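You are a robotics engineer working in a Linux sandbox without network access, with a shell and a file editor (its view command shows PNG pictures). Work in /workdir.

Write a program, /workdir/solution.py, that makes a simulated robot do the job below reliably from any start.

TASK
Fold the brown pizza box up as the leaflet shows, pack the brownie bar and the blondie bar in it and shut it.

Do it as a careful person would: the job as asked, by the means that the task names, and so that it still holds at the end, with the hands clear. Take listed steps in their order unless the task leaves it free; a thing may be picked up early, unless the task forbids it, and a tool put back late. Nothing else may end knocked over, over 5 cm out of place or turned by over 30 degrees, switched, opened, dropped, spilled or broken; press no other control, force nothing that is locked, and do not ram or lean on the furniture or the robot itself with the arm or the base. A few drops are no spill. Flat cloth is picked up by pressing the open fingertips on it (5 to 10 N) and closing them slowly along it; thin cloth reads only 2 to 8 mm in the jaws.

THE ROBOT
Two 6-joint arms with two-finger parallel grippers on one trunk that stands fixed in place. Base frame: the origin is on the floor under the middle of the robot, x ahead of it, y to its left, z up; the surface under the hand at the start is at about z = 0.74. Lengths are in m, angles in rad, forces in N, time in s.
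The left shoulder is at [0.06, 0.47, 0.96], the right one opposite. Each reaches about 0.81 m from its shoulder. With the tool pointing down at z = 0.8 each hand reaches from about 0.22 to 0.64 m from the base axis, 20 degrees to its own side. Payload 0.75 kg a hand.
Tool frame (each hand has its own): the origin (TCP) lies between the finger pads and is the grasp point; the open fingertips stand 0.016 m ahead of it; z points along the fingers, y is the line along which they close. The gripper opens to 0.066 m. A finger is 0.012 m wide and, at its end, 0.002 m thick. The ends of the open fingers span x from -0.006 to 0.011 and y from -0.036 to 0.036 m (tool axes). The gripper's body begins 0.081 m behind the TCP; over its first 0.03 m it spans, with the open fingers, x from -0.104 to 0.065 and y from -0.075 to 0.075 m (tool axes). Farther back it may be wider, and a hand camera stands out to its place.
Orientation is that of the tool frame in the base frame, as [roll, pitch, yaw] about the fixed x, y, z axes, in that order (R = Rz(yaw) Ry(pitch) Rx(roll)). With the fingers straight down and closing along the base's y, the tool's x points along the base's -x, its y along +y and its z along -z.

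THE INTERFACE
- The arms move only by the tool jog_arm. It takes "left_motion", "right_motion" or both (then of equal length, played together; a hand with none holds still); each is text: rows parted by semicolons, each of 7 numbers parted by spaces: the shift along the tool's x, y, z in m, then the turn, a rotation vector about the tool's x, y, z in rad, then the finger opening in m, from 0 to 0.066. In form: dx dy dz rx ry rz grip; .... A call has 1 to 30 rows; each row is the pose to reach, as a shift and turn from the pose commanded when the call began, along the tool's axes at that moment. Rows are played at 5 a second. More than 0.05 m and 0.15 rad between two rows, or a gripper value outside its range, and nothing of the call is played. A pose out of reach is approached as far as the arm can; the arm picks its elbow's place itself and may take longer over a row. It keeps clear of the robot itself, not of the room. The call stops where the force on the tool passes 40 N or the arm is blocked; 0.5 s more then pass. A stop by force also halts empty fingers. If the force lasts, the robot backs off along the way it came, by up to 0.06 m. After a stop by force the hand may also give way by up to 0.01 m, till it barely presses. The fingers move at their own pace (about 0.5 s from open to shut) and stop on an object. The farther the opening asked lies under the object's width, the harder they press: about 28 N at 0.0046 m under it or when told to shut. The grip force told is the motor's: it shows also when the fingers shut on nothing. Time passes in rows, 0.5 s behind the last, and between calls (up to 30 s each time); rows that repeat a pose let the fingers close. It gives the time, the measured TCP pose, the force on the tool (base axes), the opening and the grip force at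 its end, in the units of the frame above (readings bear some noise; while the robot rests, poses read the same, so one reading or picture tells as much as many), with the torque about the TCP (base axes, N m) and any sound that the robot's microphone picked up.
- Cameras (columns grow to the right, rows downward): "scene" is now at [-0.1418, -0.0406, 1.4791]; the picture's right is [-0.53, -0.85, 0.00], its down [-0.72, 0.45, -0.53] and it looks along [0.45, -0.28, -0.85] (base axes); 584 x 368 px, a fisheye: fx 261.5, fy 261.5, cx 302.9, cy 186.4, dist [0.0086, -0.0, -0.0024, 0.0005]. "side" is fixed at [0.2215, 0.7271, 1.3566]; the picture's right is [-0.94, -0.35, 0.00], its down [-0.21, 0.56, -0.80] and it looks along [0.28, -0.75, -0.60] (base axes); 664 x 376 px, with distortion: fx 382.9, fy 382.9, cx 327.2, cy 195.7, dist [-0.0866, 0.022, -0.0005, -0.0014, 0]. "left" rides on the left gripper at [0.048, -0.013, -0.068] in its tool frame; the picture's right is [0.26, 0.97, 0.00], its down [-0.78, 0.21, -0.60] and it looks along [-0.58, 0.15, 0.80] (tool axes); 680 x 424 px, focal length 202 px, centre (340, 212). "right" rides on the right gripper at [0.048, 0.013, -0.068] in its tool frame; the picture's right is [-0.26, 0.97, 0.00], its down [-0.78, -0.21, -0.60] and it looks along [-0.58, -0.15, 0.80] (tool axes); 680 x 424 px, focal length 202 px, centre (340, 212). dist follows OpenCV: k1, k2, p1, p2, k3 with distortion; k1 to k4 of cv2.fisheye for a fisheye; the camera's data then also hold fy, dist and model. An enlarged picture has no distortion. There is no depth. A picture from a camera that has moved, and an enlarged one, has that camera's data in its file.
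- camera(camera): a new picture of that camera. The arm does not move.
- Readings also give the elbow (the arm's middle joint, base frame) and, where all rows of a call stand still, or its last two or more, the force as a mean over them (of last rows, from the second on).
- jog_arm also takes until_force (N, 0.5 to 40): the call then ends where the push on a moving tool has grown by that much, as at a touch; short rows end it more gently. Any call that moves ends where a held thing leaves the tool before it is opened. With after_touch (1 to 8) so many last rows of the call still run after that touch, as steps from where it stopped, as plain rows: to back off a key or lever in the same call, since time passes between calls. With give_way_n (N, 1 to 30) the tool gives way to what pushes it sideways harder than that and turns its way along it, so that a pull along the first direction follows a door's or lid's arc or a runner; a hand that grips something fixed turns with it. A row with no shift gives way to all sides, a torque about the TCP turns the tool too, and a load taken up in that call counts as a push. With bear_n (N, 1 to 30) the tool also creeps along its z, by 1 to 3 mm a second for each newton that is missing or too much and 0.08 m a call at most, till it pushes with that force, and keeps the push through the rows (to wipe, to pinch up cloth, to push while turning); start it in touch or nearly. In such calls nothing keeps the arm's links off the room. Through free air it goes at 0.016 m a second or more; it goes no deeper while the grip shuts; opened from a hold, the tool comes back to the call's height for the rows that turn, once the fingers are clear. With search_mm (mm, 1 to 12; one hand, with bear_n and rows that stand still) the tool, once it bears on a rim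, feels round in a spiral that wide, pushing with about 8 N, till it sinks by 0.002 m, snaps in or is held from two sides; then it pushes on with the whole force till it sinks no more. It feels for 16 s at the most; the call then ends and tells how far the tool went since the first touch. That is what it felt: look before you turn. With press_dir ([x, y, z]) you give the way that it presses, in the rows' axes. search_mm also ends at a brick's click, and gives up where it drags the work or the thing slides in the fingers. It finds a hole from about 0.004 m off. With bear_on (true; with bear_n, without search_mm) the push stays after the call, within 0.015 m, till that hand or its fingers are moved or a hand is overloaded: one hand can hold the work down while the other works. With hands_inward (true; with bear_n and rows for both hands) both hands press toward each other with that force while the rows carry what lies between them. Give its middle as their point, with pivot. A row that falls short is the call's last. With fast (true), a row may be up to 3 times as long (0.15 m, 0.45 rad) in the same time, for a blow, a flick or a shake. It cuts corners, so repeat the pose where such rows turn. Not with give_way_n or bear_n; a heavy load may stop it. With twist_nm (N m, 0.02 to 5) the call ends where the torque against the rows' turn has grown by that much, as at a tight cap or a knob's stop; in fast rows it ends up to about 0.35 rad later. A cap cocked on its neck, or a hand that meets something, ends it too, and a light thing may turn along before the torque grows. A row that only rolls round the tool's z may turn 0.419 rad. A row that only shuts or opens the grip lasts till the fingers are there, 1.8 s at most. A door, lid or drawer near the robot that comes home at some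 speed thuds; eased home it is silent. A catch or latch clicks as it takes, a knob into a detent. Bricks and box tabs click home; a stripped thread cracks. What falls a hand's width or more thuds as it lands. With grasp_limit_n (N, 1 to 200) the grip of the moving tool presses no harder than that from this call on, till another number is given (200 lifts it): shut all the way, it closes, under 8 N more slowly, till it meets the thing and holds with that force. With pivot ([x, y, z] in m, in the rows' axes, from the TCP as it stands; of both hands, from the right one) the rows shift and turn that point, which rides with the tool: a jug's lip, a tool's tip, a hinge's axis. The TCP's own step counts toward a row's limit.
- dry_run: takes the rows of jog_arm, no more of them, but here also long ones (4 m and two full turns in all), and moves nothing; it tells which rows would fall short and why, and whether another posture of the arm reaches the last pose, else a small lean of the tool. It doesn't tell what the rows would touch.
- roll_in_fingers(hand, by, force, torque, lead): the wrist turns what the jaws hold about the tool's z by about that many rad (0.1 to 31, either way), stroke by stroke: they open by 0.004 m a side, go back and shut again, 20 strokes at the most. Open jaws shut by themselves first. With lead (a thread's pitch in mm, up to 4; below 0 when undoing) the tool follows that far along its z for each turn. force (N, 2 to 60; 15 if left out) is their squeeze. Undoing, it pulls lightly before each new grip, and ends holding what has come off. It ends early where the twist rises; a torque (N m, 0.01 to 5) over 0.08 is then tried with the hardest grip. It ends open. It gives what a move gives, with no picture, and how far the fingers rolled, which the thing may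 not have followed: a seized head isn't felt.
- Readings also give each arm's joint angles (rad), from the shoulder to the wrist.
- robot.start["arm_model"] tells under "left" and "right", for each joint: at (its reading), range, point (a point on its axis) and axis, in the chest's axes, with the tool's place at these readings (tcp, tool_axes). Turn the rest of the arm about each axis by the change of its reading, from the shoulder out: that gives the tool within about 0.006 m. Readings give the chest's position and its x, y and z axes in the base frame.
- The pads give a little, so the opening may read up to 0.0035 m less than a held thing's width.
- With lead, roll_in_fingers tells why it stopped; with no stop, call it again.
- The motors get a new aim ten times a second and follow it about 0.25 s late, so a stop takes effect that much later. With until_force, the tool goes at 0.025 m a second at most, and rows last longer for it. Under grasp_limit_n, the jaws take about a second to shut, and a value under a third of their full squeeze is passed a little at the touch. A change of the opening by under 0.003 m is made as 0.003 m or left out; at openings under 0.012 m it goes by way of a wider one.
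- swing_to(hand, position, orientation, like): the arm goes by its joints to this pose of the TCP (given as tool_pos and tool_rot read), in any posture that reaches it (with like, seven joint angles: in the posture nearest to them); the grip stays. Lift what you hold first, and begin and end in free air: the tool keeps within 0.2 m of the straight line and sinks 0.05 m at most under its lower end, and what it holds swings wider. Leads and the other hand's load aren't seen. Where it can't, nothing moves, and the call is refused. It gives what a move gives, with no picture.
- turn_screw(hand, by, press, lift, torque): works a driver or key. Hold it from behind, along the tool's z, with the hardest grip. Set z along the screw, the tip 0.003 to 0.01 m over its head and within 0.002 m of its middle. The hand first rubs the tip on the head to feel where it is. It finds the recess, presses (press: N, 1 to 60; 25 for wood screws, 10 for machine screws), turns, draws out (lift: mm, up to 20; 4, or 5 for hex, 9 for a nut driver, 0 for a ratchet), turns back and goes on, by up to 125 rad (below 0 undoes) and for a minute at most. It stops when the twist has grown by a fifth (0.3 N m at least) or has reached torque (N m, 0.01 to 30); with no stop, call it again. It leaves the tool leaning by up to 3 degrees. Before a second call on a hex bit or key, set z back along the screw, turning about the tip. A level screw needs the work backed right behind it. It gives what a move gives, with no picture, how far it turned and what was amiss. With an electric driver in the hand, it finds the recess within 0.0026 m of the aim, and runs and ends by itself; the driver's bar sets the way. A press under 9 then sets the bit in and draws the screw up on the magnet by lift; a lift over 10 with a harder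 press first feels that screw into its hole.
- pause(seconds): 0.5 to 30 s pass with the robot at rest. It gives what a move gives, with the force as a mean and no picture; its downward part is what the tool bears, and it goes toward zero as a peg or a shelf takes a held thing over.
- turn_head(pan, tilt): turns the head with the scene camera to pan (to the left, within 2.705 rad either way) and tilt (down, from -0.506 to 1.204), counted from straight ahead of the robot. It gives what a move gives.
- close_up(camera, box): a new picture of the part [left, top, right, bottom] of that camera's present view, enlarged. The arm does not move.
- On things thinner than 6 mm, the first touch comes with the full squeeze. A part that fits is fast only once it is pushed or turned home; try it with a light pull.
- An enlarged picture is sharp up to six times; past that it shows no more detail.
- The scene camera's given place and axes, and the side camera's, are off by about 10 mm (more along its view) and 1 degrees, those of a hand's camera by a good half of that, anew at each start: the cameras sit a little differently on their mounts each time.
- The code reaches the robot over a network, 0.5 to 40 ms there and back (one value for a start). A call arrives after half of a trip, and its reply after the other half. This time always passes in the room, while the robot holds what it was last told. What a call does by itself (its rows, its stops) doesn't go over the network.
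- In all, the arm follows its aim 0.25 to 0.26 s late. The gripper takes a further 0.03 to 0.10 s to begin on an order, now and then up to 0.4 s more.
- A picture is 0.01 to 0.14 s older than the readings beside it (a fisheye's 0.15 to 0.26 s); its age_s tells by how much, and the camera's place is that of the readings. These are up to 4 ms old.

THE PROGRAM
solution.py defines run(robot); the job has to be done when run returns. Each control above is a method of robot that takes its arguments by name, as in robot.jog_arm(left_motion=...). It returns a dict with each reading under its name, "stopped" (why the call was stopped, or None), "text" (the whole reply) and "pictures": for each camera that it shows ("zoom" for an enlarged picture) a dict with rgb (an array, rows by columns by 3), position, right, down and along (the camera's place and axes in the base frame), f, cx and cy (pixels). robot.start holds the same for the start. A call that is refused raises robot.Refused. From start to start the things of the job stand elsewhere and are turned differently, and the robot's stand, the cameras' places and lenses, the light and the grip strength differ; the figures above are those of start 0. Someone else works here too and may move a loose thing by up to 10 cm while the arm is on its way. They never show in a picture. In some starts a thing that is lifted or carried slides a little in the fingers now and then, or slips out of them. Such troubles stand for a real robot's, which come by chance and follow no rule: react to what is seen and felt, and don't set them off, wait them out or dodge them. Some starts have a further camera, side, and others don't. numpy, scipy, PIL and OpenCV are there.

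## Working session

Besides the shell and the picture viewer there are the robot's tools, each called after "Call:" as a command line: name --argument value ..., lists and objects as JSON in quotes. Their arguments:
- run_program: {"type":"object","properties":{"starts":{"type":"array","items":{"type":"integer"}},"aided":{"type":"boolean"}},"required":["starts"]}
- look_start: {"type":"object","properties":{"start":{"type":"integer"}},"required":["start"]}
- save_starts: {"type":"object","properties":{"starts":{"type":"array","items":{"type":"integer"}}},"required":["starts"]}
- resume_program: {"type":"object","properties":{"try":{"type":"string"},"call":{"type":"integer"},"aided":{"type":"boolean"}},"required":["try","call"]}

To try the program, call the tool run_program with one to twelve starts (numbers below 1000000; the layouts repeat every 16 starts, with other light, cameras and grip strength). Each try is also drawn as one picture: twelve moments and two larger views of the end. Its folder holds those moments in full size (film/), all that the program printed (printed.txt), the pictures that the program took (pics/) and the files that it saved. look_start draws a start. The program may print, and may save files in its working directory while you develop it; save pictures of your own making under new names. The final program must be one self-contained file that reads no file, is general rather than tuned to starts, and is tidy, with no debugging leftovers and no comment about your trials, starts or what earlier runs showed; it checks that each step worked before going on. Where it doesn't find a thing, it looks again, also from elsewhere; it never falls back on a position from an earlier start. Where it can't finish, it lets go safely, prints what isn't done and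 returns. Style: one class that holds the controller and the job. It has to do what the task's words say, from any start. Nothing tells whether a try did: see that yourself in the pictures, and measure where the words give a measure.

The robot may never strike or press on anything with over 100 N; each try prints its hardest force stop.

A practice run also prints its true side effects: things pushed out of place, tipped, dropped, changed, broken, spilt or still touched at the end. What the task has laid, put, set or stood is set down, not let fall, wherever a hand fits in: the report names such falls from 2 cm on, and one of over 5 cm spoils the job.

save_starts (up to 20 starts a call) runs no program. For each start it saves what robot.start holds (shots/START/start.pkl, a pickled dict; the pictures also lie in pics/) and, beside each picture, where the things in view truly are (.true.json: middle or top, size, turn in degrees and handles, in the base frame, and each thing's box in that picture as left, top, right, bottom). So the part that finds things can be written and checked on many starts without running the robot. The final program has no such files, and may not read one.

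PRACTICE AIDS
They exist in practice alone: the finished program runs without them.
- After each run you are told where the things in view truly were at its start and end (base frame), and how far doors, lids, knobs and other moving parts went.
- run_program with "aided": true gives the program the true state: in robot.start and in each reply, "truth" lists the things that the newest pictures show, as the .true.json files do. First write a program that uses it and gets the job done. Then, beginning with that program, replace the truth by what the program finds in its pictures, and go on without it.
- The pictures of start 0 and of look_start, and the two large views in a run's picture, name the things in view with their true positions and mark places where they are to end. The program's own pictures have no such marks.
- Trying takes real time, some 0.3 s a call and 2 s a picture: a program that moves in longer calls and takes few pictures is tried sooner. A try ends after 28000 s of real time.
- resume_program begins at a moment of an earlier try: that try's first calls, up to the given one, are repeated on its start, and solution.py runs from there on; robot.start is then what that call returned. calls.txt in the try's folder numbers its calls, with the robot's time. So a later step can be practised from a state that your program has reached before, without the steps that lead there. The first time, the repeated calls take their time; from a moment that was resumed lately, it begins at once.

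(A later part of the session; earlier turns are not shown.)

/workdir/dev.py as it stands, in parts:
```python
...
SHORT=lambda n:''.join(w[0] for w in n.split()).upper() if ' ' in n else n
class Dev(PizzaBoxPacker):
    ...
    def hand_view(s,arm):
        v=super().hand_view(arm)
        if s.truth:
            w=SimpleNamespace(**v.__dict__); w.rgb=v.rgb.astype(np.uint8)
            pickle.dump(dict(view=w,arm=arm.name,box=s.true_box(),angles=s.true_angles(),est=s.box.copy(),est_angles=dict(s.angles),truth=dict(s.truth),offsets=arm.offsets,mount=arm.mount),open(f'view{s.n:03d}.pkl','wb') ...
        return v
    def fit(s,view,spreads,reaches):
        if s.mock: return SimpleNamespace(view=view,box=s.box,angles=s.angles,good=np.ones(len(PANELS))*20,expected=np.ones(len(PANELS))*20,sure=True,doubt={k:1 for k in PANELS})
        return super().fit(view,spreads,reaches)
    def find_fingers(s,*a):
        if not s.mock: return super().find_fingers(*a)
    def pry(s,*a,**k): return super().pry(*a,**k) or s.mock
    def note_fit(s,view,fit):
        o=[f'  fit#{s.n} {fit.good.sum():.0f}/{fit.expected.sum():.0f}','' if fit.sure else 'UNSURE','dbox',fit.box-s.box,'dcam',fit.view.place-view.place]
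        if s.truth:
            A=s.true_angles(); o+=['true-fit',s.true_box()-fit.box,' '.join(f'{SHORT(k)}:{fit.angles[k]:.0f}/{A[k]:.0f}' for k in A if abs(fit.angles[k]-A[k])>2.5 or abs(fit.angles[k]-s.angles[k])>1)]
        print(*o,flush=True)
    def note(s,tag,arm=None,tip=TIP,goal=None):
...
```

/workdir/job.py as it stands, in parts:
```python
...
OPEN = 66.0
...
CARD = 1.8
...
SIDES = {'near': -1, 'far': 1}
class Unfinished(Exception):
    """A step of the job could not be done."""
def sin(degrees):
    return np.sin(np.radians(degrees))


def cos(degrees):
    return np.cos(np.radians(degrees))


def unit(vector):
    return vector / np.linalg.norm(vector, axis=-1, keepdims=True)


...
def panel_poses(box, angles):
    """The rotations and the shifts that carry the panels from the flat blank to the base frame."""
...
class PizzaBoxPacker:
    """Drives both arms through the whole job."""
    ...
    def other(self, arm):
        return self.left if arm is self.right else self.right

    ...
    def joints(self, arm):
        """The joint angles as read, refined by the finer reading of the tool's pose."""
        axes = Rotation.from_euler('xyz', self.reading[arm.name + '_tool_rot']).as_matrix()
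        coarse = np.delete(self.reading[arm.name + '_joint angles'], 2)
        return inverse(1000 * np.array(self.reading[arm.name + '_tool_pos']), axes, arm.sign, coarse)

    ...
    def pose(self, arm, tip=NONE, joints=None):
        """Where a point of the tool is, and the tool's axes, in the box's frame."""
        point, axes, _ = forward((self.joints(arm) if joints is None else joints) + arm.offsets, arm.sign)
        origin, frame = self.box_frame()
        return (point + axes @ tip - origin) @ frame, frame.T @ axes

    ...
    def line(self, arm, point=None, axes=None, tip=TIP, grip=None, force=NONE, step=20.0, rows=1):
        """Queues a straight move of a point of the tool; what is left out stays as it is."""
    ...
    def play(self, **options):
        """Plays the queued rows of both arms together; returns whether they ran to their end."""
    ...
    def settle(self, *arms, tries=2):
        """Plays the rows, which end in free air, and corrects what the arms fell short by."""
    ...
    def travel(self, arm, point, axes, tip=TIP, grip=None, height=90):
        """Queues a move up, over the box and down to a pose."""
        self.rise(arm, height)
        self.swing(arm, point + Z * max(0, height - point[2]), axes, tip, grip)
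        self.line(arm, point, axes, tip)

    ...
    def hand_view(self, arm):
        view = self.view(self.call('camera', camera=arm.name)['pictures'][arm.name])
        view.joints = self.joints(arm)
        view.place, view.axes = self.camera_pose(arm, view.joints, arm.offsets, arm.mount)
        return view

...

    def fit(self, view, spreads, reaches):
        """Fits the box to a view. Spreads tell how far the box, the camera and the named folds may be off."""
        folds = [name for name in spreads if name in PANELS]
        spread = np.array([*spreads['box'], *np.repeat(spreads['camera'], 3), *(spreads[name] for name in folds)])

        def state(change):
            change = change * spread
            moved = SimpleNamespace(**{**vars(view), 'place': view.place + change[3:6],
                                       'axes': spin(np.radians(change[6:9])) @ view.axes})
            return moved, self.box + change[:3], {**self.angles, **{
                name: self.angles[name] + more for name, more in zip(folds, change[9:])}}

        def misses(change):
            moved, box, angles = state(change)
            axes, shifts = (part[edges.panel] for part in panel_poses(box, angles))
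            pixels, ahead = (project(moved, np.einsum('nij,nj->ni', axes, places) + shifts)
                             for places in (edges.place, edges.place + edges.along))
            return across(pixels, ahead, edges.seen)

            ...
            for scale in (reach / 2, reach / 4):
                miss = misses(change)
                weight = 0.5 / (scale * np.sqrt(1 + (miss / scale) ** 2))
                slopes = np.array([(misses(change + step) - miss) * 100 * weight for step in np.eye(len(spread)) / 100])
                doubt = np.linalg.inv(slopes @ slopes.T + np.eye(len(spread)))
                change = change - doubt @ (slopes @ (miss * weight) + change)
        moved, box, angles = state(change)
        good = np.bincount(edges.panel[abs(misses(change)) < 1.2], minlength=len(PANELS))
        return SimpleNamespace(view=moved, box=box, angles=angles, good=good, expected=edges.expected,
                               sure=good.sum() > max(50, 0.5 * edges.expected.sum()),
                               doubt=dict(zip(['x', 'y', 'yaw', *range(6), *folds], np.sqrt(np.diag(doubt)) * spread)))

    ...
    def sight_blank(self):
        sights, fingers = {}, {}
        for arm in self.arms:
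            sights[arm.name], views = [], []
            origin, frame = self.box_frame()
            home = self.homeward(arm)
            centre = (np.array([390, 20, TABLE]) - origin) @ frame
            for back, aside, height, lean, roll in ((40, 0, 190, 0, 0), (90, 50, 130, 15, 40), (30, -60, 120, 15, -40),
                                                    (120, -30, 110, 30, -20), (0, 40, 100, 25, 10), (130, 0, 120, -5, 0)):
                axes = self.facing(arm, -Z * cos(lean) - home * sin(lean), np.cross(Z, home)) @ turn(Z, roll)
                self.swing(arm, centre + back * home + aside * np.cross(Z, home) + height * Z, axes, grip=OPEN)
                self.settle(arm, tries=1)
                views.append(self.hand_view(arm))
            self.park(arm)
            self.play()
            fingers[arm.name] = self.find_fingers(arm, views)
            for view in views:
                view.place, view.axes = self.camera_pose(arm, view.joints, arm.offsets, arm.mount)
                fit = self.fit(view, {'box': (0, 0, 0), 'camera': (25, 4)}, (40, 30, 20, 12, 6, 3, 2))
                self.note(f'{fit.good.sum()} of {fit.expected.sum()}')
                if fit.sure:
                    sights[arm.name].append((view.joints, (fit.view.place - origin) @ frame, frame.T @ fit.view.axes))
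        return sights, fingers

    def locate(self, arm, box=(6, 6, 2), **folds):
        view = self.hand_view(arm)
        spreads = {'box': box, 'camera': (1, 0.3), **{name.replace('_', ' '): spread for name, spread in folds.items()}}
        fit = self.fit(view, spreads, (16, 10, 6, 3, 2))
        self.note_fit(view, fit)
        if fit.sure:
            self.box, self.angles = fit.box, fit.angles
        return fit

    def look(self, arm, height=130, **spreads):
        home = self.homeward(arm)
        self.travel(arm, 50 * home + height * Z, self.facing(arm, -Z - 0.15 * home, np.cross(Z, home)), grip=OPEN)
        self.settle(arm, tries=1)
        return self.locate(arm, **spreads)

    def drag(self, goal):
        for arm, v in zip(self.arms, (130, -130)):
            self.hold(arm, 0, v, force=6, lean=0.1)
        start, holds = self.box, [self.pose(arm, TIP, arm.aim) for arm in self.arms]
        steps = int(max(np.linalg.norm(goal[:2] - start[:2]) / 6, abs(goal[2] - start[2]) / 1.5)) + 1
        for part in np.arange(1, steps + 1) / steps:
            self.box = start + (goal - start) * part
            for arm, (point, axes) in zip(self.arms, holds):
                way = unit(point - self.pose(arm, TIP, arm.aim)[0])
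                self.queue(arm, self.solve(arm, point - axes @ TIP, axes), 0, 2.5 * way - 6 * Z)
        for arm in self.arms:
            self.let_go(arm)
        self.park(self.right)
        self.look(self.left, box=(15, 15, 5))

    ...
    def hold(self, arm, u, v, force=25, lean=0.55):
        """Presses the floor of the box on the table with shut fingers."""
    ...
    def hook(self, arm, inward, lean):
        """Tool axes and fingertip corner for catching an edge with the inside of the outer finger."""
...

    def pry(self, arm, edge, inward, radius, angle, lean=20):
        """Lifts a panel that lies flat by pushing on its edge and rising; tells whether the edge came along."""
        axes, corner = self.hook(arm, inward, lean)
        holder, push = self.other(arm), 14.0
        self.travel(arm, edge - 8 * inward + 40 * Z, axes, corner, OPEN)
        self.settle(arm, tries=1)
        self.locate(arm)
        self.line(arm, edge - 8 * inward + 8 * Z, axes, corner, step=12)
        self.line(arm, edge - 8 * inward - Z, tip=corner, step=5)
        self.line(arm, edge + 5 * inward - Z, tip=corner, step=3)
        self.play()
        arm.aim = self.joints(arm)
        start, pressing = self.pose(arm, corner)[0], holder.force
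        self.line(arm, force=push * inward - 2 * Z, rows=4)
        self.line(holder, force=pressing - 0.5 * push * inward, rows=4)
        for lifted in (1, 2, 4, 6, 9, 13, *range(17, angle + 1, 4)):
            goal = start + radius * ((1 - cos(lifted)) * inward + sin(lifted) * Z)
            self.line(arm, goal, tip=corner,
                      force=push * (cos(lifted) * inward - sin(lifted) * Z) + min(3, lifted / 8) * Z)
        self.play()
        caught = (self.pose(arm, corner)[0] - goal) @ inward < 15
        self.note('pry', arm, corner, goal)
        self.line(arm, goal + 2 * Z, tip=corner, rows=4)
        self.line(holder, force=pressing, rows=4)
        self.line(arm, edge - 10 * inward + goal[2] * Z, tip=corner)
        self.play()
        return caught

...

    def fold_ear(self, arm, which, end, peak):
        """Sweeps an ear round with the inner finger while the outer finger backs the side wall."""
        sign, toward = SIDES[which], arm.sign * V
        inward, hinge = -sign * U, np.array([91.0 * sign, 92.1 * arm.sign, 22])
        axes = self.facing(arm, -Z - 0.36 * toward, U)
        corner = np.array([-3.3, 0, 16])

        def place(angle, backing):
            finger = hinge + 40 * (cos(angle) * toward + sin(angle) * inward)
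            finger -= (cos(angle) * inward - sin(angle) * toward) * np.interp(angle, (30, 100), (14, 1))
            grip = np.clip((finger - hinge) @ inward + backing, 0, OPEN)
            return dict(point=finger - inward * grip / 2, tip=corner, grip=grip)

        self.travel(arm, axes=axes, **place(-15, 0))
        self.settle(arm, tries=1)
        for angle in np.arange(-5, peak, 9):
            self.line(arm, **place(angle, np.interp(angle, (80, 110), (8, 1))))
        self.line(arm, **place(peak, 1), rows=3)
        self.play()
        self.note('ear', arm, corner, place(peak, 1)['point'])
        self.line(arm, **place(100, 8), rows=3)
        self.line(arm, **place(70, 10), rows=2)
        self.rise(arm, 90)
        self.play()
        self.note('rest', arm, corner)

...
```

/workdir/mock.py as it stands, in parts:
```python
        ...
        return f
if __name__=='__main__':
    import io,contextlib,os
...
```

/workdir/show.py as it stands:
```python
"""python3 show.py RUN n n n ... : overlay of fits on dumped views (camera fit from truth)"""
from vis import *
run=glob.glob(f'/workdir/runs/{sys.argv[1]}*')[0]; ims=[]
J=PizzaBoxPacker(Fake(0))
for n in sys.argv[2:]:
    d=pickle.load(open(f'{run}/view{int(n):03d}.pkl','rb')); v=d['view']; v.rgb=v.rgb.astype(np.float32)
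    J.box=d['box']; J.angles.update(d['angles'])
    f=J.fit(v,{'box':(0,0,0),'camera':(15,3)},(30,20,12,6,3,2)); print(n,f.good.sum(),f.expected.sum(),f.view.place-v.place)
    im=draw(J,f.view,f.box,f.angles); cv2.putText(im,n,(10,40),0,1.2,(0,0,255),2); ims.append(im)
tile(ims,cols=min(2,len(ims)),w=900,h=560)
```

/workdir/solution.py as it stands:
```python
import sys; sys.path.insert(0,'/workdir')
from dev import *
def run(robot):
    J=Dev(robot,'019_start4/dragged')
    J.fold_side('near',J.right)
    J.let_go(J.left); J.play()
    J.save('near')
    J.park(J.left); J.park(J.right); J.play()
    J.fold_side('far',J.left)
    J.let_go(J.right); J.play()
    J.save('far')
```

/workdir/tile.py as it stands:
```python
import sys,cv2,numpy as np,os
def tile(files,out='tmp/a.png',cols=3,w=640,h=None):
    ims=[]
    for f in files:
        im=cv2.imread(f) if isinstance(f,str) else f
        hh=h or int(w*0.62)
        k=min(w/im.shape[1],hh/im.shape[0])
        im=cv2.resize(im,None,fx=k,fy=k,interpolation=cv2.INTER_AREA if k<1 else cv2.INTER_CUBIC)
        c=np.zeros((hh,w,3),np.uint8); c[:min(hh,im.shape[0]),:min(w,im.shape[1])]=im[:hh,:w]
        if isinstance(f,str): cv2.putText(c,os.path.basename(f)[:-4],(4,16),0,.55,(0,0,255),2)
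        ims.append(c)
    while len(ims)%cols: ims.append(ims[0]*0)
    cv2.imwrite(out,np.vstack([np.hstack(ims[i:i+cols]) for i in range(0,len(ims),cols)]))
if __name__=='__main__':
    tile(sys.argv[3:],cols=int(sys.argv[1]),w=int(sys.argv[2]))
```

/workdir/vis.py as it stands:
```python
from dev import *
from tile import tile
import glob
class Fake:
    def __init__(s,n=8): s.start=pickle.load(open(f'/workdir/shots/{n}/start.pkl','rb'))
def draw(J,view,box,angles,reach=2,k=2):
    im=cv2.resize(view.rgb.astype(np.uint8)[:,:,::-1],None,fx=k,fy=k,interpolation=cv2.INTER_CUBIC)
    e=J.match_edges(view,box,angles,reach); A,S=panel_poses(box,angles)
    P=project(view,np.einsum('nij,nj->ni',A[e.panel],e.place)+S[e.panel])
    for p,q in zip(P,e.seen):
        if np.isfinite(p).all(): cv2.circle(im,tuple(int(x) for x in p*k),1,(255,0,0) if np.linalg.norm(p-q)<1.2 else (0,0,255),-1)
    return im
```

Call:
resume_program --try "019_start4" --call 40 --aided true

```text
start 4: the program crashed; ended at 151 s after 32 calls; force stops 0; side effects: bake box is still touched; picture: runs/021_start4/film.png
truly, at the start (base frame, m): brown pizza box middle [0.343, -0.025, 0.741], turned -17.0 degrees; brownie bar middle [0.293, -0.313, 0.75], turned 20.0 degrees; brown pizza box inside top [0.343, -0.024, 0.742], turned -17.0 degrees; blondie bar middle [0.483, -0.318, 0.75], turned -19.0 degrees; brown pizza box left side middle [0.231, 0.009, 0.741], turned to 0.0 degrees (shut 90.0, open 0.0); brown pizza box front wall middle [0.308, -0.14, 0.741], turned to -0.0 degrees (shut 90.0, open 0.0); brown pizza box left front ear middle [0.196, -0.107, 0.741], turned to -0.0 degrees (shut 90.0, open 0.0); brown pizza box wall top middle [0.3, -0.168,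 0.741], turned to -0.0 degrees (shut 90.0, open 0.0); brown pizza box back wall middle [0.378, 0.091, 0.741], turned to -0.0 degrees (shut 90.0, open 0.0); brown pizza box left back ear middle [0.266, 0.124, 0.741], turned to 0.0 degrees (shut 90.0, open 0.0); brown pizza box inner wall middle [0.291, -0.194, 0.741], turned to -0.0 degrees (shut 90.0, open 0.0); brown pizza box right side middle [0.455, -0.059, 0.741], turned to 0.0 degrees (shut 90.0, open 0.0); brown pizza box right front ear middle [0.419, -0.175, 0.741], turned to -0.0 degrees (shut 90.0, open 0.0); brown pizza box right back ear middle [0.489, 0.056, 0.741], turned to 0.0 degrees (shut 90.0, open 0.0); brown pizza box lid middle [0.412, 0.203, 0.741], turned to 0.0 degrees (shut 90.0, open 0.0); brown pizza box left lid wing middle [0.309, 0.238, 0.741], turned to 0.0 degrees (shut 90.0, open 0.0)
truly, at the end (base frame, m): brown pizza box middle [0.395, -0.001, 0.741], turned -2.0 degrees; brownie bar middle [0.293, -0.313, 0.75], turned 20.0 degrees; brown pizza box inside top [0.395, 0.0, 0.742], turned -2.0 degrees; blondie bar middle [0.483, -0.318, 0.75], turned -19.0 degrees; brown pizza box left side middle [0.284, 0.003, 0.757], turned to 38.6 degrees (shut 90.0, open 0.0); brown pizza box back wall middle [0.399, 0.12, 0.741], turned to 0.3 degrees (shut 90.0, open 0.0); brown pizza box right side middle [0.512, -0.005, 0.741], turned to 0.2 degrees (shut 90.0, open 0.0); brown pizza box right back ear middle [0.515, 0.115, 0.741], turned to 0.2 degrees (shut 90.0, open 0.0); brown pizza box left front ear middle [0.28, -0.119, 0.757], turned to 0.0 degrees (shut 90.0, open 0.0); brown pizza box left back ear middle [0.288, 0.123, 0.757], turned to 0.1 degrees (shut 90.0, open 0.0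); brown pizza box front wall middle [0.391, -0.122, 0.741], turned to 0.1 degrees (shut 90.0, open 0.0); brown pizza box lid middle [0.403, 0.237, 0.741], turned to -0.3 degrees (shut 90.0, open 0.0); brown pizza box wall top middle [0.39, -0.15, 0.741], turned to 0.3 degrees (shut 90.0, open 0.0); brown pizza box right lid wing middle [0.511, 0.237, 0.741], turned to 0.1 degrees (shut 90.0, open 0.0); brown pizza box right front ear middle [0.508, -0.126, 0.741], turned to -0.0 degrees (shut 90.0, open 0.0); brown pizza box inner wall middle [0.389, -0.178, 0.741], turned to -0.0 degrees (shut 90.0, open 0.0)
truly, parts that move: brown pizza box left side turns from 90 (shut) to 0 (open) degrees: 0 at the start, 0 to 74.8 on the way, 38.6 at the end; brown pizza box front wall turns from 90 (shut) to 0 (open) degrees: -0 at the start, -0 to 0.2 on the way, 0.1 at the end; brown pizza box left front ear turns from 90 (shut) to 0 (open) degrees: -0 at the start, -0 to -0 on the way, 0 at the end; brown pizza box wall top turns from 90 (shut) to 0 (open) degrees: -0 at the start, -0 to 0.4 on the way, 0.3 at the end; brown pizza box back wall turns from 90 (shut) to 0 (open) degrees: -0 at the start, -0 to 0.3 on the way, 0.3 at the end; brown pizza box left back ear turns from 90 (shut) to 0 (open) degrees: 0 at the start, 0 to 0.1 on the way, 0.1 at the end; brown pizza box inner wall turns from 90 (shut) to 0 (open) degrees: -0 at the start, -0 to -0 on the way, -0 at the end; brown pizza box right side turns from 90 (shut) to 0 (open) degrees: 0 at the start, 0 to 0.2 on the way, 0.2 at the end
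  fit#44 204/326  dbox [ 0.7  2.  -0.2] dcam [-0.  -0.1  0.4] true-fit [-4.   0.7  0.1] 
pry err [ 38.6 -16.9  -2.5] NS=12 BOX [-4.  -0.3  0.8]
  fit#49 195/329  dbox [ 0.3 -0.9  0.3] dcam [-0.   0.   0.5] true-fit [-4.3  0.6  0.5] NS:0/12
pry err [ 25.7 -10.   -1. ] NS=75
  fit#54 167/334 UNSURE dbox [-0.3 -0.8  0. ] dcam [0.  0.  0.3] true-fit [-4.   1.4  0.4] NS:0/36
pry err [ 29.8 -15.5  -6.1] NS=72
  fit#59 158/326 UNSURE dbox [-0.3  0.1  0.2] dcam [ 0.  -0.   0.3] true-fit [-4.1  0.5  0.8] NS:0/38
pry err [ 27.  -13.7  -5.3] NS=67
  fit#64 156/338 UNSURE dbox [-0.5 -0.1  0.2] dcam [0.  0.  0.2] true-fit [-3.9  0.7  0.8] NS:0/38
pry err [ 28.6 -15.1  -4.9] NS=72
  fit#69 160/336 UNSURE dbox [-0.5 -0.8  0.3] dcam [0.  0.  0.5] true-fit [-3.9  1.4  0.8] NS:0/39
pry err [ 29.2 -15.1  -5. ] 
Traceback (most recent call last):
  File "solution.py", line 5, in run
    J.fold_side('near',J.right)
    ~~~~~~~~~~~^^^^^^^^^^^^^^^^
  File "/workdir/job.py", line 672, in fold_side
    self.pry_until_up(arm, which + ' side', np.array([143.0 * sign, v, 0]), inward, 52, 41, lean)
    ~~~~~~~~~~~~~~~~~^^^^^^^^^^^^^^^^^^^^^^^^^^^^^^^^^^^^^^^^^^^^^^^^^^^^^^^^^^^^^^^^^^^^^^^^^^^^
  File "/workdir/job.py", line 665, in pry_until_up
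    raise Unfinished(f'the {name} would not come off the table')
job.Unfinished: the near side would not come off the table
```

```bash
cd /workdir && python3 - <<'E'
s=open('job.py').read()
s=s.replace("def fit(self, view, spreads, reaches):","def fit(self, view, box, angles, spreads, reaches):")
s=s.replace("""            return moved, self.box + change[:3], {**self.angles, **{
                name: self.angles[name] + more for name, more in zip(folds, change[9:])}}
""","""            return moved, box + change[:3], {**angles, **{
                name: angles[name] + more for name, more in zip(folds, change[9:])}}
""")
s=s.replace("""            moved, box, angles = state(change)
            axes, shifts = (part[edges.panel] for part in panel_poses(box, angles))
""","""            moved, *shape = state(change)
            axes, shifts = (part[edges.panel] for part in panel_poses(*shape))
""")
s=s.replace("""        return SimpleNamespace(view=moved, box=box, angles=angles, good=good, expected=edges.expected,
""","""        return SimpleNamespace(view=moved, box=found_box, angles=found_angles, good=good, expected=edges.expected,
                               score=good.sum() - 0.25 * edges.expected.sum(),
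""")
s=s.replace("        moved, box, angles = state(change)\n        good","        moved, found_box, found_angles = state(change)\n        good")
s=s.replace("fit = self.fit(view, {'box': (0, 0, 0), 'camera': (25, 4)}","fit = self.fit(view, self.box, self.angles, {'box': (0, 0, 0), 'camera': (25, 4)}")
a=s.index("    def locate(self"); b=s.index("    def look(self")
s=s[:a]+'''    def interpret(self, view, ranges, slack):
        """The best fit of the box to a view, with the named folds anywhere in their ranges."""
        spreads = {'box': (slack, slack, slack / 3), 'camera': (1, 0.3),
                   **{name: 3 for name, angle in self.angles.items() if angle}, **{name: 10 for name in ranges}}
        best = self.fit(view, self.box, self.angles, spreads, (3 * slack, 1.5 * slack, 4, 2))
        for name, (low, high) in ranges.items():
            fits = [self.fit(view, best.box, {**best.angles, name: angle}, spreads, (8, 4, 2))
                    for angle in np.linspace(low, high, 2 + int(high - low) // 14)]
            best = max(best, *fits, key=lambda fit: fit.score)
        return best

    def locate(self, arm, ranges=None, slack=5):
        view = self.hand_view(arm)
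        fit = self.interpret(view, ranges or {}, slack)
        self.note_fit(view, fit, ranges, slack)
        if fit.sure:
            self.box, self.angles = fit.box, fit.angles
        return fit

'''+s[b:]
s=s.replace("def look(self, arm, height=130, **spreads):","def look(self, arm, ranges=None, slack=5, height=130):").replace("return self.locate(arm, **spreads)","return self.locate(arm, ranges, slack)")
s=s.replace("self.look(self.left, box=(15, 15, 5))","self.look(self.left, slack=12)")
open('job.py','w').write(s)
s=open('dev.py').read()
s=s.replace("def fit(s,view,spreads,reaches):","def fit(s,view,box,angles,spreads,reaches):").replace("super().fit(view,spreads,reaches)","super().fit(view,box,angles,spreads,reaches)").replace("sure=True,","sure=True,score=1,")
s=s.replace("def note_fit(s,view,fit):\n","def note_fit(s,view,fit,ranges,slack):\n        if not s.mock: pickle.dump((ranges,slack),open(f'args{s.n:03d}.pkl','wb'))\n")
s=s.replace("""'dbox',fit.box-s.box,'dcam',fit.view.place-view.place]""","""'dbox',fit.box-s.box]""")
open('dev.py','w').write(s)
s=open('show.py').read()
s=s.replace("J.fit(v,{","J.fit(v,J.box,J.angles,{")
open('show.py','w').write(s)
E
cat > ev.py <<'E'
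"""python3 ev.py RUN [n..] : rerun interpret on dumped views; draws the listed ones"""
from vis import *
def load(f):
    d=pickle.load(open(f,'rb')); d['view'].rgb=d['view'].rgb.astype(np.float32)
    a=f.replace('view','args'); d['args']=pickle.load(open(a,'rb')) if os.path.exists(a) else None
    return d
if __name__=='__main__':
  run=glob.glob(f'/workdir/runs/{sys.argv[1]}*')[0]; ims=[]; J=PizzaBoxPacker(Fake(0))
  R=eval(os.environ.get('R','None'))
  for f in sorted(glob.glob(run+'/view*.pkl')):
    n=int(f[-7:-4])
    if sys.argv[2:] and str(n) not in sys.argv[2:]: continue
    d=load(f)
    if not(R or d['args']): continue
    J.box=d['est']; J.angles=dict(d['est_angles']); t=time.time()
    rg,sl=(R,5) if R else d['args']
    fit=J.interpret(d['view'],rg or {},sl); A=d['angles']
    print(n,d['arm'],f'{fit.good.sum()}/{fit.expected.sum()}',fit.sure,d['box']-fit.box,' '.join(f'{SHORT(k)}:{fit.angles[k]:.0f}±{fit.doubt.get(k,0):.1f}/{A[k]:.0f}' for k in A if abs(fit.angles[k]-A[k])>2.5 or k in (rg or {})),'%.1fs'%(time.time()-t))
    if sys.argv[2:]: im=draw(J,fit.view,fit.box,fit.angles); cv2.putText(im,str(n),(10,40),0,1.2,(0,0,255),2); ims.append(im)
  if ims: tile(ims,cols=min(2,len(ims)),w=900,h=560)
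E
R="{'near side':(0,45)}" python3 ev.py 021 44 49 54 59
```

```text
44 right 205/326 True [-4.   0.5  0.1] NS:-1±0.8/0 0.5s
49 right 220/337 True [-5.2  0.9  0.4] NS:12±1.0/12 0.4s
54 right 227/337 True [-5.3  1.   0.3] NS:35±0.4/36 0.4s
59 right 222/327 True [-5.2  0.2  0.7] NS:38±0.4/38 0.4s
```

View /workdir/tmp/a.png

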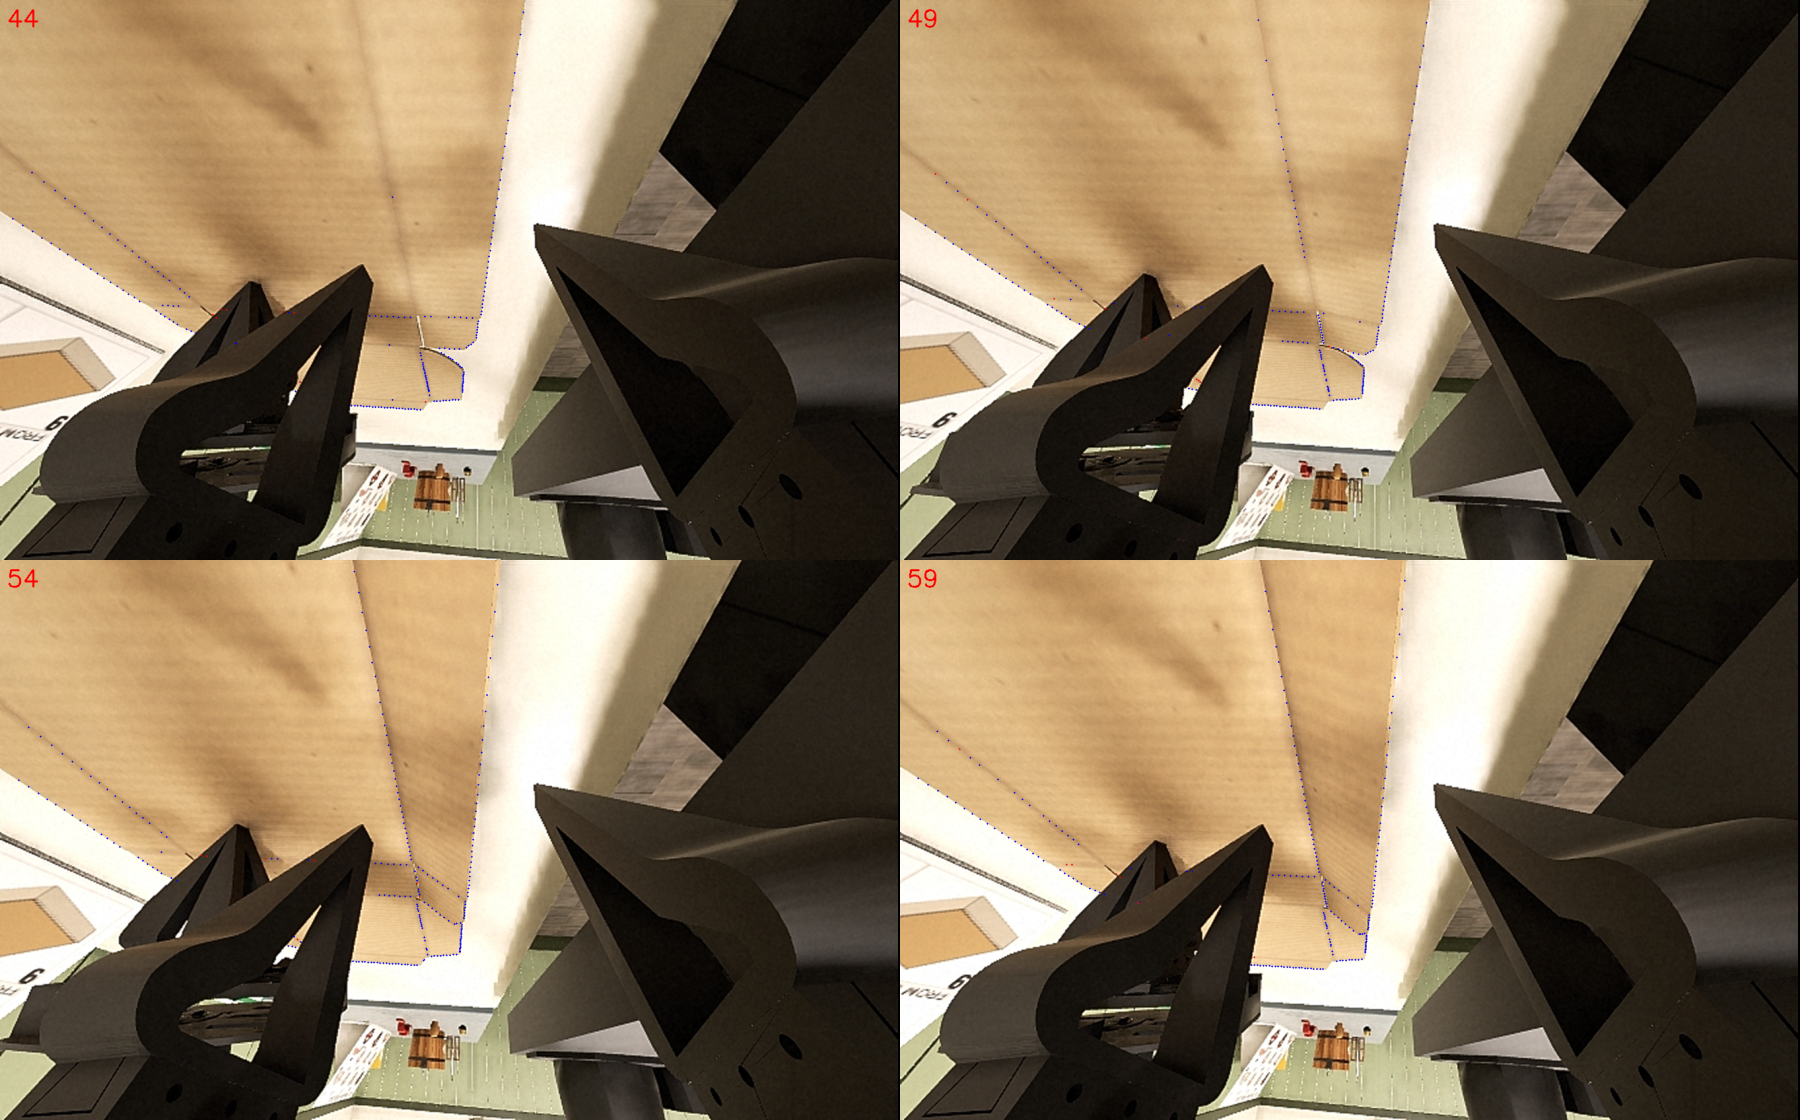

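```bash
cd /workdir && python3 - <<'E'
s=open('job.py').read()
a=s.index("    def pry(self"); b=s.index("    def fold_ear(self")
s=s[:a]+'''    def pry(self, arm, name, edge, inward, radius, lean):
        """Leaves a flat panel ajar: the finger pushes on its edge hard enough to carry it up by friction."""
        axes, corner = self.hook(arm, inward, lean)
        holder, pressing = self.other(arm), self.other(arm).force
        for attempt in range(8):
            outside = edge - 8 * inward + np.cross(Z, inward) * 5 * (attempt % 3)
            self.travel(arm, outside + 50 * Z, axes, corner, OPEN, height=50 if attempt else 90)
            self.settle(arm, tries=1)
            self.locate(arm, {name: (0, 40)})
            if self.angles[name] > 5:
                return
            self.line(arm, outside + 8 * Z, axes, corner, step=12)
            self.line(arm, outside - Z, tip=corner, step=5)
            self.line(arm, outside + 13 * inward - Z, tip=corner, step=3)
            self.play()
            arm.aim = self.joints(arm)
            start, push = self.pose(arm, corner)[0], 13.0 + min(attempt, 4)
            self.line(arm, force=push * inward - 2 * Z, rows=4)
            self.line(holder, force=pressing - 0.5 * push * inward, rows=4)
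            for rise in (1, 2, 3.5, 5.5, 8, 11, 14, 17, 20, 23, 26, 29):
                angle = np.degrees(np.arcsin(rise / radius))
                goal = start + radius * (1 - cos(angle)) * inward + rise * Z
                self.line(arm, goal, tip=corner, force=push * (cos(angle) * inward - sin(angle) * Z) + min(3, rise / 8) * Z)
            self.line(arm, goal + 2 * Z, tip=corner, rows=3)
            self.line(arm, outside + goal[2] * Z, tip=corner)
            self.play()
            self.line(holder, force=pressing)
        raise Unfinished(f'the {name} would not come off the table')

    def fold_side(self, which, arm):
        sign, name = SIDES[which], which + ' side'
        v, lean = (45 + 15 * sign) * arm.sign, 22 + 10 * sign
        inward, hinge = -sign * U, np.array([91.0 * sign, v, CARD / 2])
        self.hold(self.other(arm), -20 * sign, -55 * arm.sign, lean=0.4)
        self.pry(arm, name, np.array([143.0 * sign, v, 0]), inward, 52, lean)
        axes, corner = self.hook(arm, inward, lean)

        def wall(angle, radius):
            return hinge + radius * (sin(angle) * Z - cos(angle) * inward)

        def push(angle):
            return (sin(angle) * inward + cos(angle) * Z) * (0.8 + angle / 65)

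        self.line(arm, wall(0, 60), tip=corner, step=10)
        for angle in np.linspace(self.angles[name], 80, 12):
            self.line(arm, wall(angle, 52) - Z * min(14, 52 * sin(angle)) + inward, tip=corner,
                      force=np.interp(angle, (20, 70), (6, 2)) * inward, step=6)
        self.play()
        self.note('80', arm, corner, wall(80, 52) - 14 * Z)
        peak = 148
        for angle in np.linspace(90, peak, 8):
            self.line(arm, wall(angle, 38) - unit(push(angle)), tip=corner, force=push(angle))
        self.play()
        self.note('peak', arm, corner, wall(peak, 38))
        self.line(arm, wall(110, 38), tip=corner)
        self.line(arm, wall(75, 40), tip=corner)
        self.rise(arm, 90)
        self.settle(arm, tries=1)
        self.locate(arm, {name: (60, 110), which + ' front ear': (-10, 0), which + ' back ear': (-10, 0)})

'''+s[b:]
open('job.py','w').write(s)
s=open('dev.py').read()
s=s.replace("    def pry(s,*a,**k): return super().pry(*a,**k) or s.mock\n","""    def interpret(s,view,ranges,slack):
        if s.mock: s.angles.update({k:(lo+hi)/2 if lo or s.n%2 else 0 for k,(lo,hi) in ranges.items()})
        return super().interpret(view,ranges,slack)
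""")
open('dev.py','w').write(s)
E
python3 mock.py 4
```

```text
time 115 calls 46Traceback (most recent call last):
  File "/workdir/mock.py", line 39, in <module>
    with contextlib.redirect_stdout(f): runpy.run_path('/workdir/solution.py')['run'](m)
                                        ~~~~~~~~~~~~~~~~~~~~~~~~~~~~~~~~~~~~~~~~~~~~~^^^
  File "/workdir/solution.py", line 9, in run
    J.fold_side('far',J.left)
    ~~~~~~~~~~~^^^^^^^^^^^^^^
  File "/workdir/job.py", line 678, in fold_side
    self.pry(arm, name, np.array([143.0 * sign, v, 0]), inward, 52, lean)
    ~~~~~~~~^^^^^^^^^^^^^^^^^^^^^^^^^^^^^^^^^^^^^^^^^^^^^^^^^^^^^^^^^^^^^
  File "/workdir/job.py", line 671, in pry
    raise Unfinished(f'the {name} would not come off the table')
job.Unfinished: the far side would not come off the table
```

```bash
cd /workdir && python3 - <<'E'
s=open('dev.py').read()
s=s.replace("if s.mock: s.angles.update({k:(lo+hi)/2 if lo or s.n%2 else 0 for k,(lo,hi) in ranges.items()})","""if s.mock:
            seen=s.__dict__.setdefault('mseen',set()); s.angles.update({k:(lo+hi)/2 if lo or k in seen else 0 for k,(lo,hi) in ranges.items()}); seen|=set(ranges)""")
open('dev.py','w').write(s)
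E
python3 mock.py 4
```

```text
time 74 calls 29
```

Call:
resume_program --try "019_start4" --call 40 --aided true

```text
start 4: the program ran to its end; ended at 153 s after 32 calls; force stops 0; side effects: none; picture: runs/022_start4/film.png
truly, at the start (base frame, m): brown pizza box middle [0.343, -0.025, 0.741], turned -17.0 degrees; brownie bar middle [0.293, -0.313, 0.75], turned 20.0 degrees; brown pizza box inside top [0.343, -0.024, 0.742], turned -17.0 degrees; blondie bar middle [0.483, -0.318, 0.75], turned -19.0 degrees; brown pizza box left side middle [0.231, 0.009, 0.741], turned to 0.0 degrees (shut 90.0, open 0.0); brown pizza box front wall middle [0.308, -0.14, 0.741], turned to -0.0 degrees (shut 90.0, open 0.0); brown pizza box left front ear middle [0.196, -0.107, 0.741], turned to -0.0 degrees (shut 90.0, open 0.0); brown pizza box wall top middle [0.3, -0.168, 0.741], turned to -0.0 degrees (shut 90.0, open 0.0); brown pizza box back wall middle [0.378, 0.091, 0.741], turned to -0.0 degrees (shut 90.0, open 0.0); brown pizza box left back ear middle [0.266, 0.124, 0.741], turned to 0.0 degrees (shut 90.0, open 0.0); brown pizza box inner wall middle [0.291, -0.194, 0.741], turned to -0.0 degrees (shut 90.0, open 0.0); brown pizza box right side middle [0.455, -0.059, 0.741], turned to 0.0 degrees (shut 90.0, open 0.0); brown pizza box right front ear middle [0.419, -0.175, 0.741], turned to -0.0 degrees (shut 90.0, open 0.0); brown pizza box right back ear middle [0.489, 0.056, 0.741], turned to 0.0 degrees (shut 90.0, open 0.0); brown pizza box lid middle [0.412, 0.203, 0.741], turned to 0.0 degrees (shut 90.0, open 0.0); brown pizza box left lid wing middle [0.309, 0.238, 0.741], turned to 0.0 degrees (shut 90.0, open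 0.0)
truly, at the end (base frame, m): brown pizza box middle [0.398, 0.006, 0.741], turned 1.0 degrees; brownie bar middle [0.293, -0.313, 0.75], turned 20.0 degrees; brown pizza box inside top [0.398, 0.007, 0.742], turned 1.0 degrees; blondie bar middle [0.483, -0.318, 0.75], turned -19.0 degrees; brown pizza box right side middle [0.498, 0.007, 0.766], turned to 70.1 degrees (shut 90.0, open 0.0); brown pizza box right back ear middle [0.496, 0.127, 0.765], turned to -1.2 degrees (shut 90.0, open 0.0); brown pizza box front wall middle [0.4, -0.115, 0.741], turned to 0.0 degrees (shut 90.0, open 0.0); brown pizza box left side middle [0.298, 0.004, 0.766], turned to 70.5 degrees (shut 90.0, open 0.0); brown pizza box left front ear middle [0.3, -0.118, 0.765], turned to -0.3 degrees (shut 90.0, open 0.0); brown pizza box wall top middle [0.401, -0.143, 0.741], turned to 0.2 degrees (shut 90.0, open 0.0); brown pizza box back wall middle [0.396, 0.126, 0.741], turned to 0.0 degrees (shut 90.0, open 0.0); brown pizza box right front ear middle [0.5, -0.114, 0.765], turned to -1.1 degrees (shut 90.0, open 0.0); brown pizza box inner wall middle [0.401, -0.171, 0.741], turned to -0.0 degrees (shut 90.0, open 0.0); brown pizza box left back ear middle [0.296, 0.124, 0.765], turned to -0.4 degrees (shut 90.0, open 0.0); brown pizza box right lid wing middle [0.502, 0.249, 0.741], turned to 0.1 degrees (shut 90.0, open 0.0); brown pizza box lid middle [0.393, 0.243, 0.741], turned to -0.0 degrees (shut 90.0, open 0.0)
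truly, parts that move: brown pizza box left side turns from 90 (shut) to 0 (open) degrees: 0 at the start, 0 to 141.3 on the way, 70.5 at the end; brown pizza box front wall turns from 90 (shut) to 0 (open) degrees: -0 at the start, -0 to 0.3 on the way, 0 at the end; brown pizza box left front ear turns from 90 (shut) to 0 (open) degrees: -0 at the start, -4.4 to -0 on the way, -0.3 at the end; brown pizza box wall top turns from 90 (shut) to 0 (open) degrees: -0 at the start, -0 to 0.4 on the way, 0.2 at the end; brown pizza box back wall turns from 90 (shut) to 0 (open) degrees: -0 at the start, -0 to 0.2 on the way, 0 at the end; brown pizza box left back ear turns from 90 (shut) to 0 (open) degrees: 0 at the start, -4.4 to 0.1 on the way, -0.4 at the end; brown pizza box inner wall turns from 90 (shut) to 0 (open) degrees: -0 at the start, -0 to -0 on the way, -0 at the end; brown pizza box right side turns from 90 (shut) to 0 (open) degrees: 0 at the start, 0 to 138.5 on the way, 70.1 at the end
  fit#44 225/343  dbox [ 0.7  1.7 -0.2] true-fit [-4.   1.1  0.1] 
  fit#48 209/345  dbox [0.2 0.3 0.3] true-fit [-4.2 -0.2  0.4] NS:3/5
  fit#52 230/359  dbox [ 0.8 -0.5  0.2] true-fit [-5.1  0.3  0.8] NS:11/12
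80 err [-1.4  0.7 -0.8] NS=77 BOX [-4.1  0.3  0.8]
peak err [-2.7  1.7  1. ] NS=141 NFE=-4 NBE=-4 BOX [0.9 4.3 1.9]
  fit#56 271/356  dbox [8.4 4.7 1.9] true-fit [-7.4 -0.4  0.1] NS:68/71 NFE:-10/-0 NBE:-1/-0
CHECKPOINT near call 57 t 121.9
STOPPED stopped in row 5 (left hand): the arm was blocked; the commanded pose is now the measured one
  fit#63 106/166  dbox [-4.2 -1.3 -0.5] true-fit [-4.2  1.9  0.6] FS:3/0 NS:70/70 NFE:-10/-0
  fit#67 132/181  dbox [-1.7 -1.6  1.3] true-fit [-4.5  5.5  0.4] FS:10/8 NS:72/70 NFE:-10/-0
80 err [ 3.6 -2.6  8.2] FS=76 NS=70 NFE=-0 NBE=-0 BOX [-4.5  5.5  1. ]
peak err [ 4.2 -3.1  8.4] FS=138 FFE=-2
  fit#71 184/234  dbox [-0.5  1.8  0.4] true-fit [-4.   3.7  0.6] FS:69/70 FFE:-2/-1 FBE:3/-1 NS:70/70 NFE:-3/-0
CHECKPOINT far call 72 t 153.2
```

```bash
cd /workdir && sed -n 57,66p runs/022_start4/calls.txt; ls runs/022_start4/film; cat runs/017_start8/solution.py | tail -32; cat runs/017_start8/printed.txt | cut -c1-220 | tail -22
```

```text
57 121.9 s jog_arm
58 123.3 s jog_arm
59 125.6 s jog_arm
60 126.4 s jog_arm
61 128.8 s jog_arm
62 131.6 s jog_arm
63 131.6 s camera
64 134.5 s jog_arm
65 139.1 s jog_arm
66 140.4 s jog_arm
00_74s.png
01_83s.png
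02_91s.png
03_99s.png
04_108s.png
05_114s.png
06_114s.png
07_122s.png
08_129s.png
09_139s.png
10_147s.png
11_153s.png
def run(robot):
    d=Dev(robot); d.box()
    d.take(robot.turn_head(pan=0,tilt=.9))
    Rl=axes(d.D(0.2,-.5,-.87),d.D(1,0,0)); T=(1.5,0,16)
    d.go('left',d.W(60,-10,40),Rl,at=T,fix=2,g=0)
    d.go('left',d.W(60,-10,6),Rl,at=T,step=8)
    d.go('left',d.W(60,-10,6),Rl,at=T,F=(0,0,-27),n=3); d.look('left','right'); d.box()
    v=-15
    def st(tag):
        p,R=d.pose('right'); print(tag,d.loc(p+R@at),d.truth['left side']['now'],d.truth['brown pizza box']['tilt'],d.last['clock'])
    t,roll,yaw,F=6,20,10,13
    R=rv(d.D(0,0,1)*np.radians(yaw))@rv(d.D(1,0,0)*np.radians(roll))@axes(d.D(sd(t),0,-cd(t)),-d.D(cd(t),0,sd(t)))
    at=np.array((6.2 if R[2,0]<0 else -3.3,33,16.))
    d.go('right',d.W(-155,v,60),R,at=at); d.look('right')
    for k in range(3):
        d.box(); d.go('right',d.W(-150,v,12),R,at=at,fix=1)
        d.jog({'right':d.chain('right',[dict(p=d.W(-150,v,0),step=5),dict(p=d.W(-138,v,0),step=3)],at=at)})
        d.anchor('right'); p,R=d.aim('right'); p0=p+R@at
        d.jog({'right':d.chain('right',[dict(p=p0,F=d.D(F,0,-2),n=4)]+[dict(p=p0+d.D(52-52*cd(a),0,52*sd(a)),F=d.D(cd(a),0,-sd(a))*F+[0,0,min(3,a/8)]) for a in(1,2,4,6,9,13,17,21,25,30,35)],at=at)}); st('up')
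        d.go('right',d.W(-155,v,28),R,at=at); st('off')
        if d.truth['left side']['now']>5: break
    t=30; at=(1.5,34,16); R=rv(d.D(1,0,0)*np.radians(10))@axes(d.D(sd(t),0,-cd(t)),-d.D(cd(t),0,sd(t)))
    d.go('right',d.W(-155,v,4),R,at=at); st('low')
    d.go('right',d.W(-125,v,4),R,at=at,step=8); st('in')
    a0=10
    for A,hold in((50,0),(50,10),(90,0),(90,0),(90,15),(115,0),(130,0),(160,0)):
        d.jog({'right':d.chain('right',[dict(p=d.W(-91-35*cd(a)-2*sd(a),v,2+35*sd(a))) for a in np.linspace(a0,A,8)],at=at)}); st(A)
        if hold: d.pause(hold); st('held')
        a0=max(5,A-55)
        d.jog({'right':d.chain('right',[dict(p=d.W(-91-35*cd(a)-2*sd(a),v,2+35*sd(a))) for a in np.linspace(A,a0,4)],at=at)}); st('  rel')
        if A in(90,130): d.pause(20); st('  wait')
    d.look('scene')
50 [-121.1  -13.5   23.6] 45.7 0 34.4
  rel [-129.4  -12.4    3.4] 24.0 0 35.7
50 [-117.9  -15.7   23.8] 48.7 0 37.9
held [-115.3  -14.9   26.8] 53.6 0 48.4
  rel [-128.8  -13.4    4.4] 25.3 0 49.7
90 [-100.2  -13.6   32.6] 78.0 0 51.8
  rel [-120.   -15.1   20.7] 45.0 0 53.1
  wait [-122.4  -16.3   16.9] 40.6 0 73.6
90 [-100.1  -12.9   32.4] 78.8 0 75.7
  rel [-119.8  -13.7   20.7] 45.0 0 77.0
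  wait [-122.3  -14.4   17.6] 41.1 0 97.5
90 [-99.6 -12.2  33.7] 80.1 0 99.7
held [-97.1 -11.9  34.3] 84.3 0 115.2
  rel [-119.9  -14.5   21. ] 48.2 0 116.5
  wait [-122.8  -16.    17.4] 48.1 0 137.0
115 [-83.5 -12.1  32.1] 107.7 0 139.1
  rel [-110.3  -13.6   30.9] 63.1 0 140.4
130 [-75.9 -10.2  26.8] 124.7 0 142.5
  rel [-102.9  -13.    34. ] 75.7 0 143.8
  wait [-104.   -12.6   36.5] 74.9 0 164.3
160 [-67.7  -8.9  17.8] 146.9 0 166.5
  rel [-84.5 -13.8  34.2] 105.9 0 167.8
```

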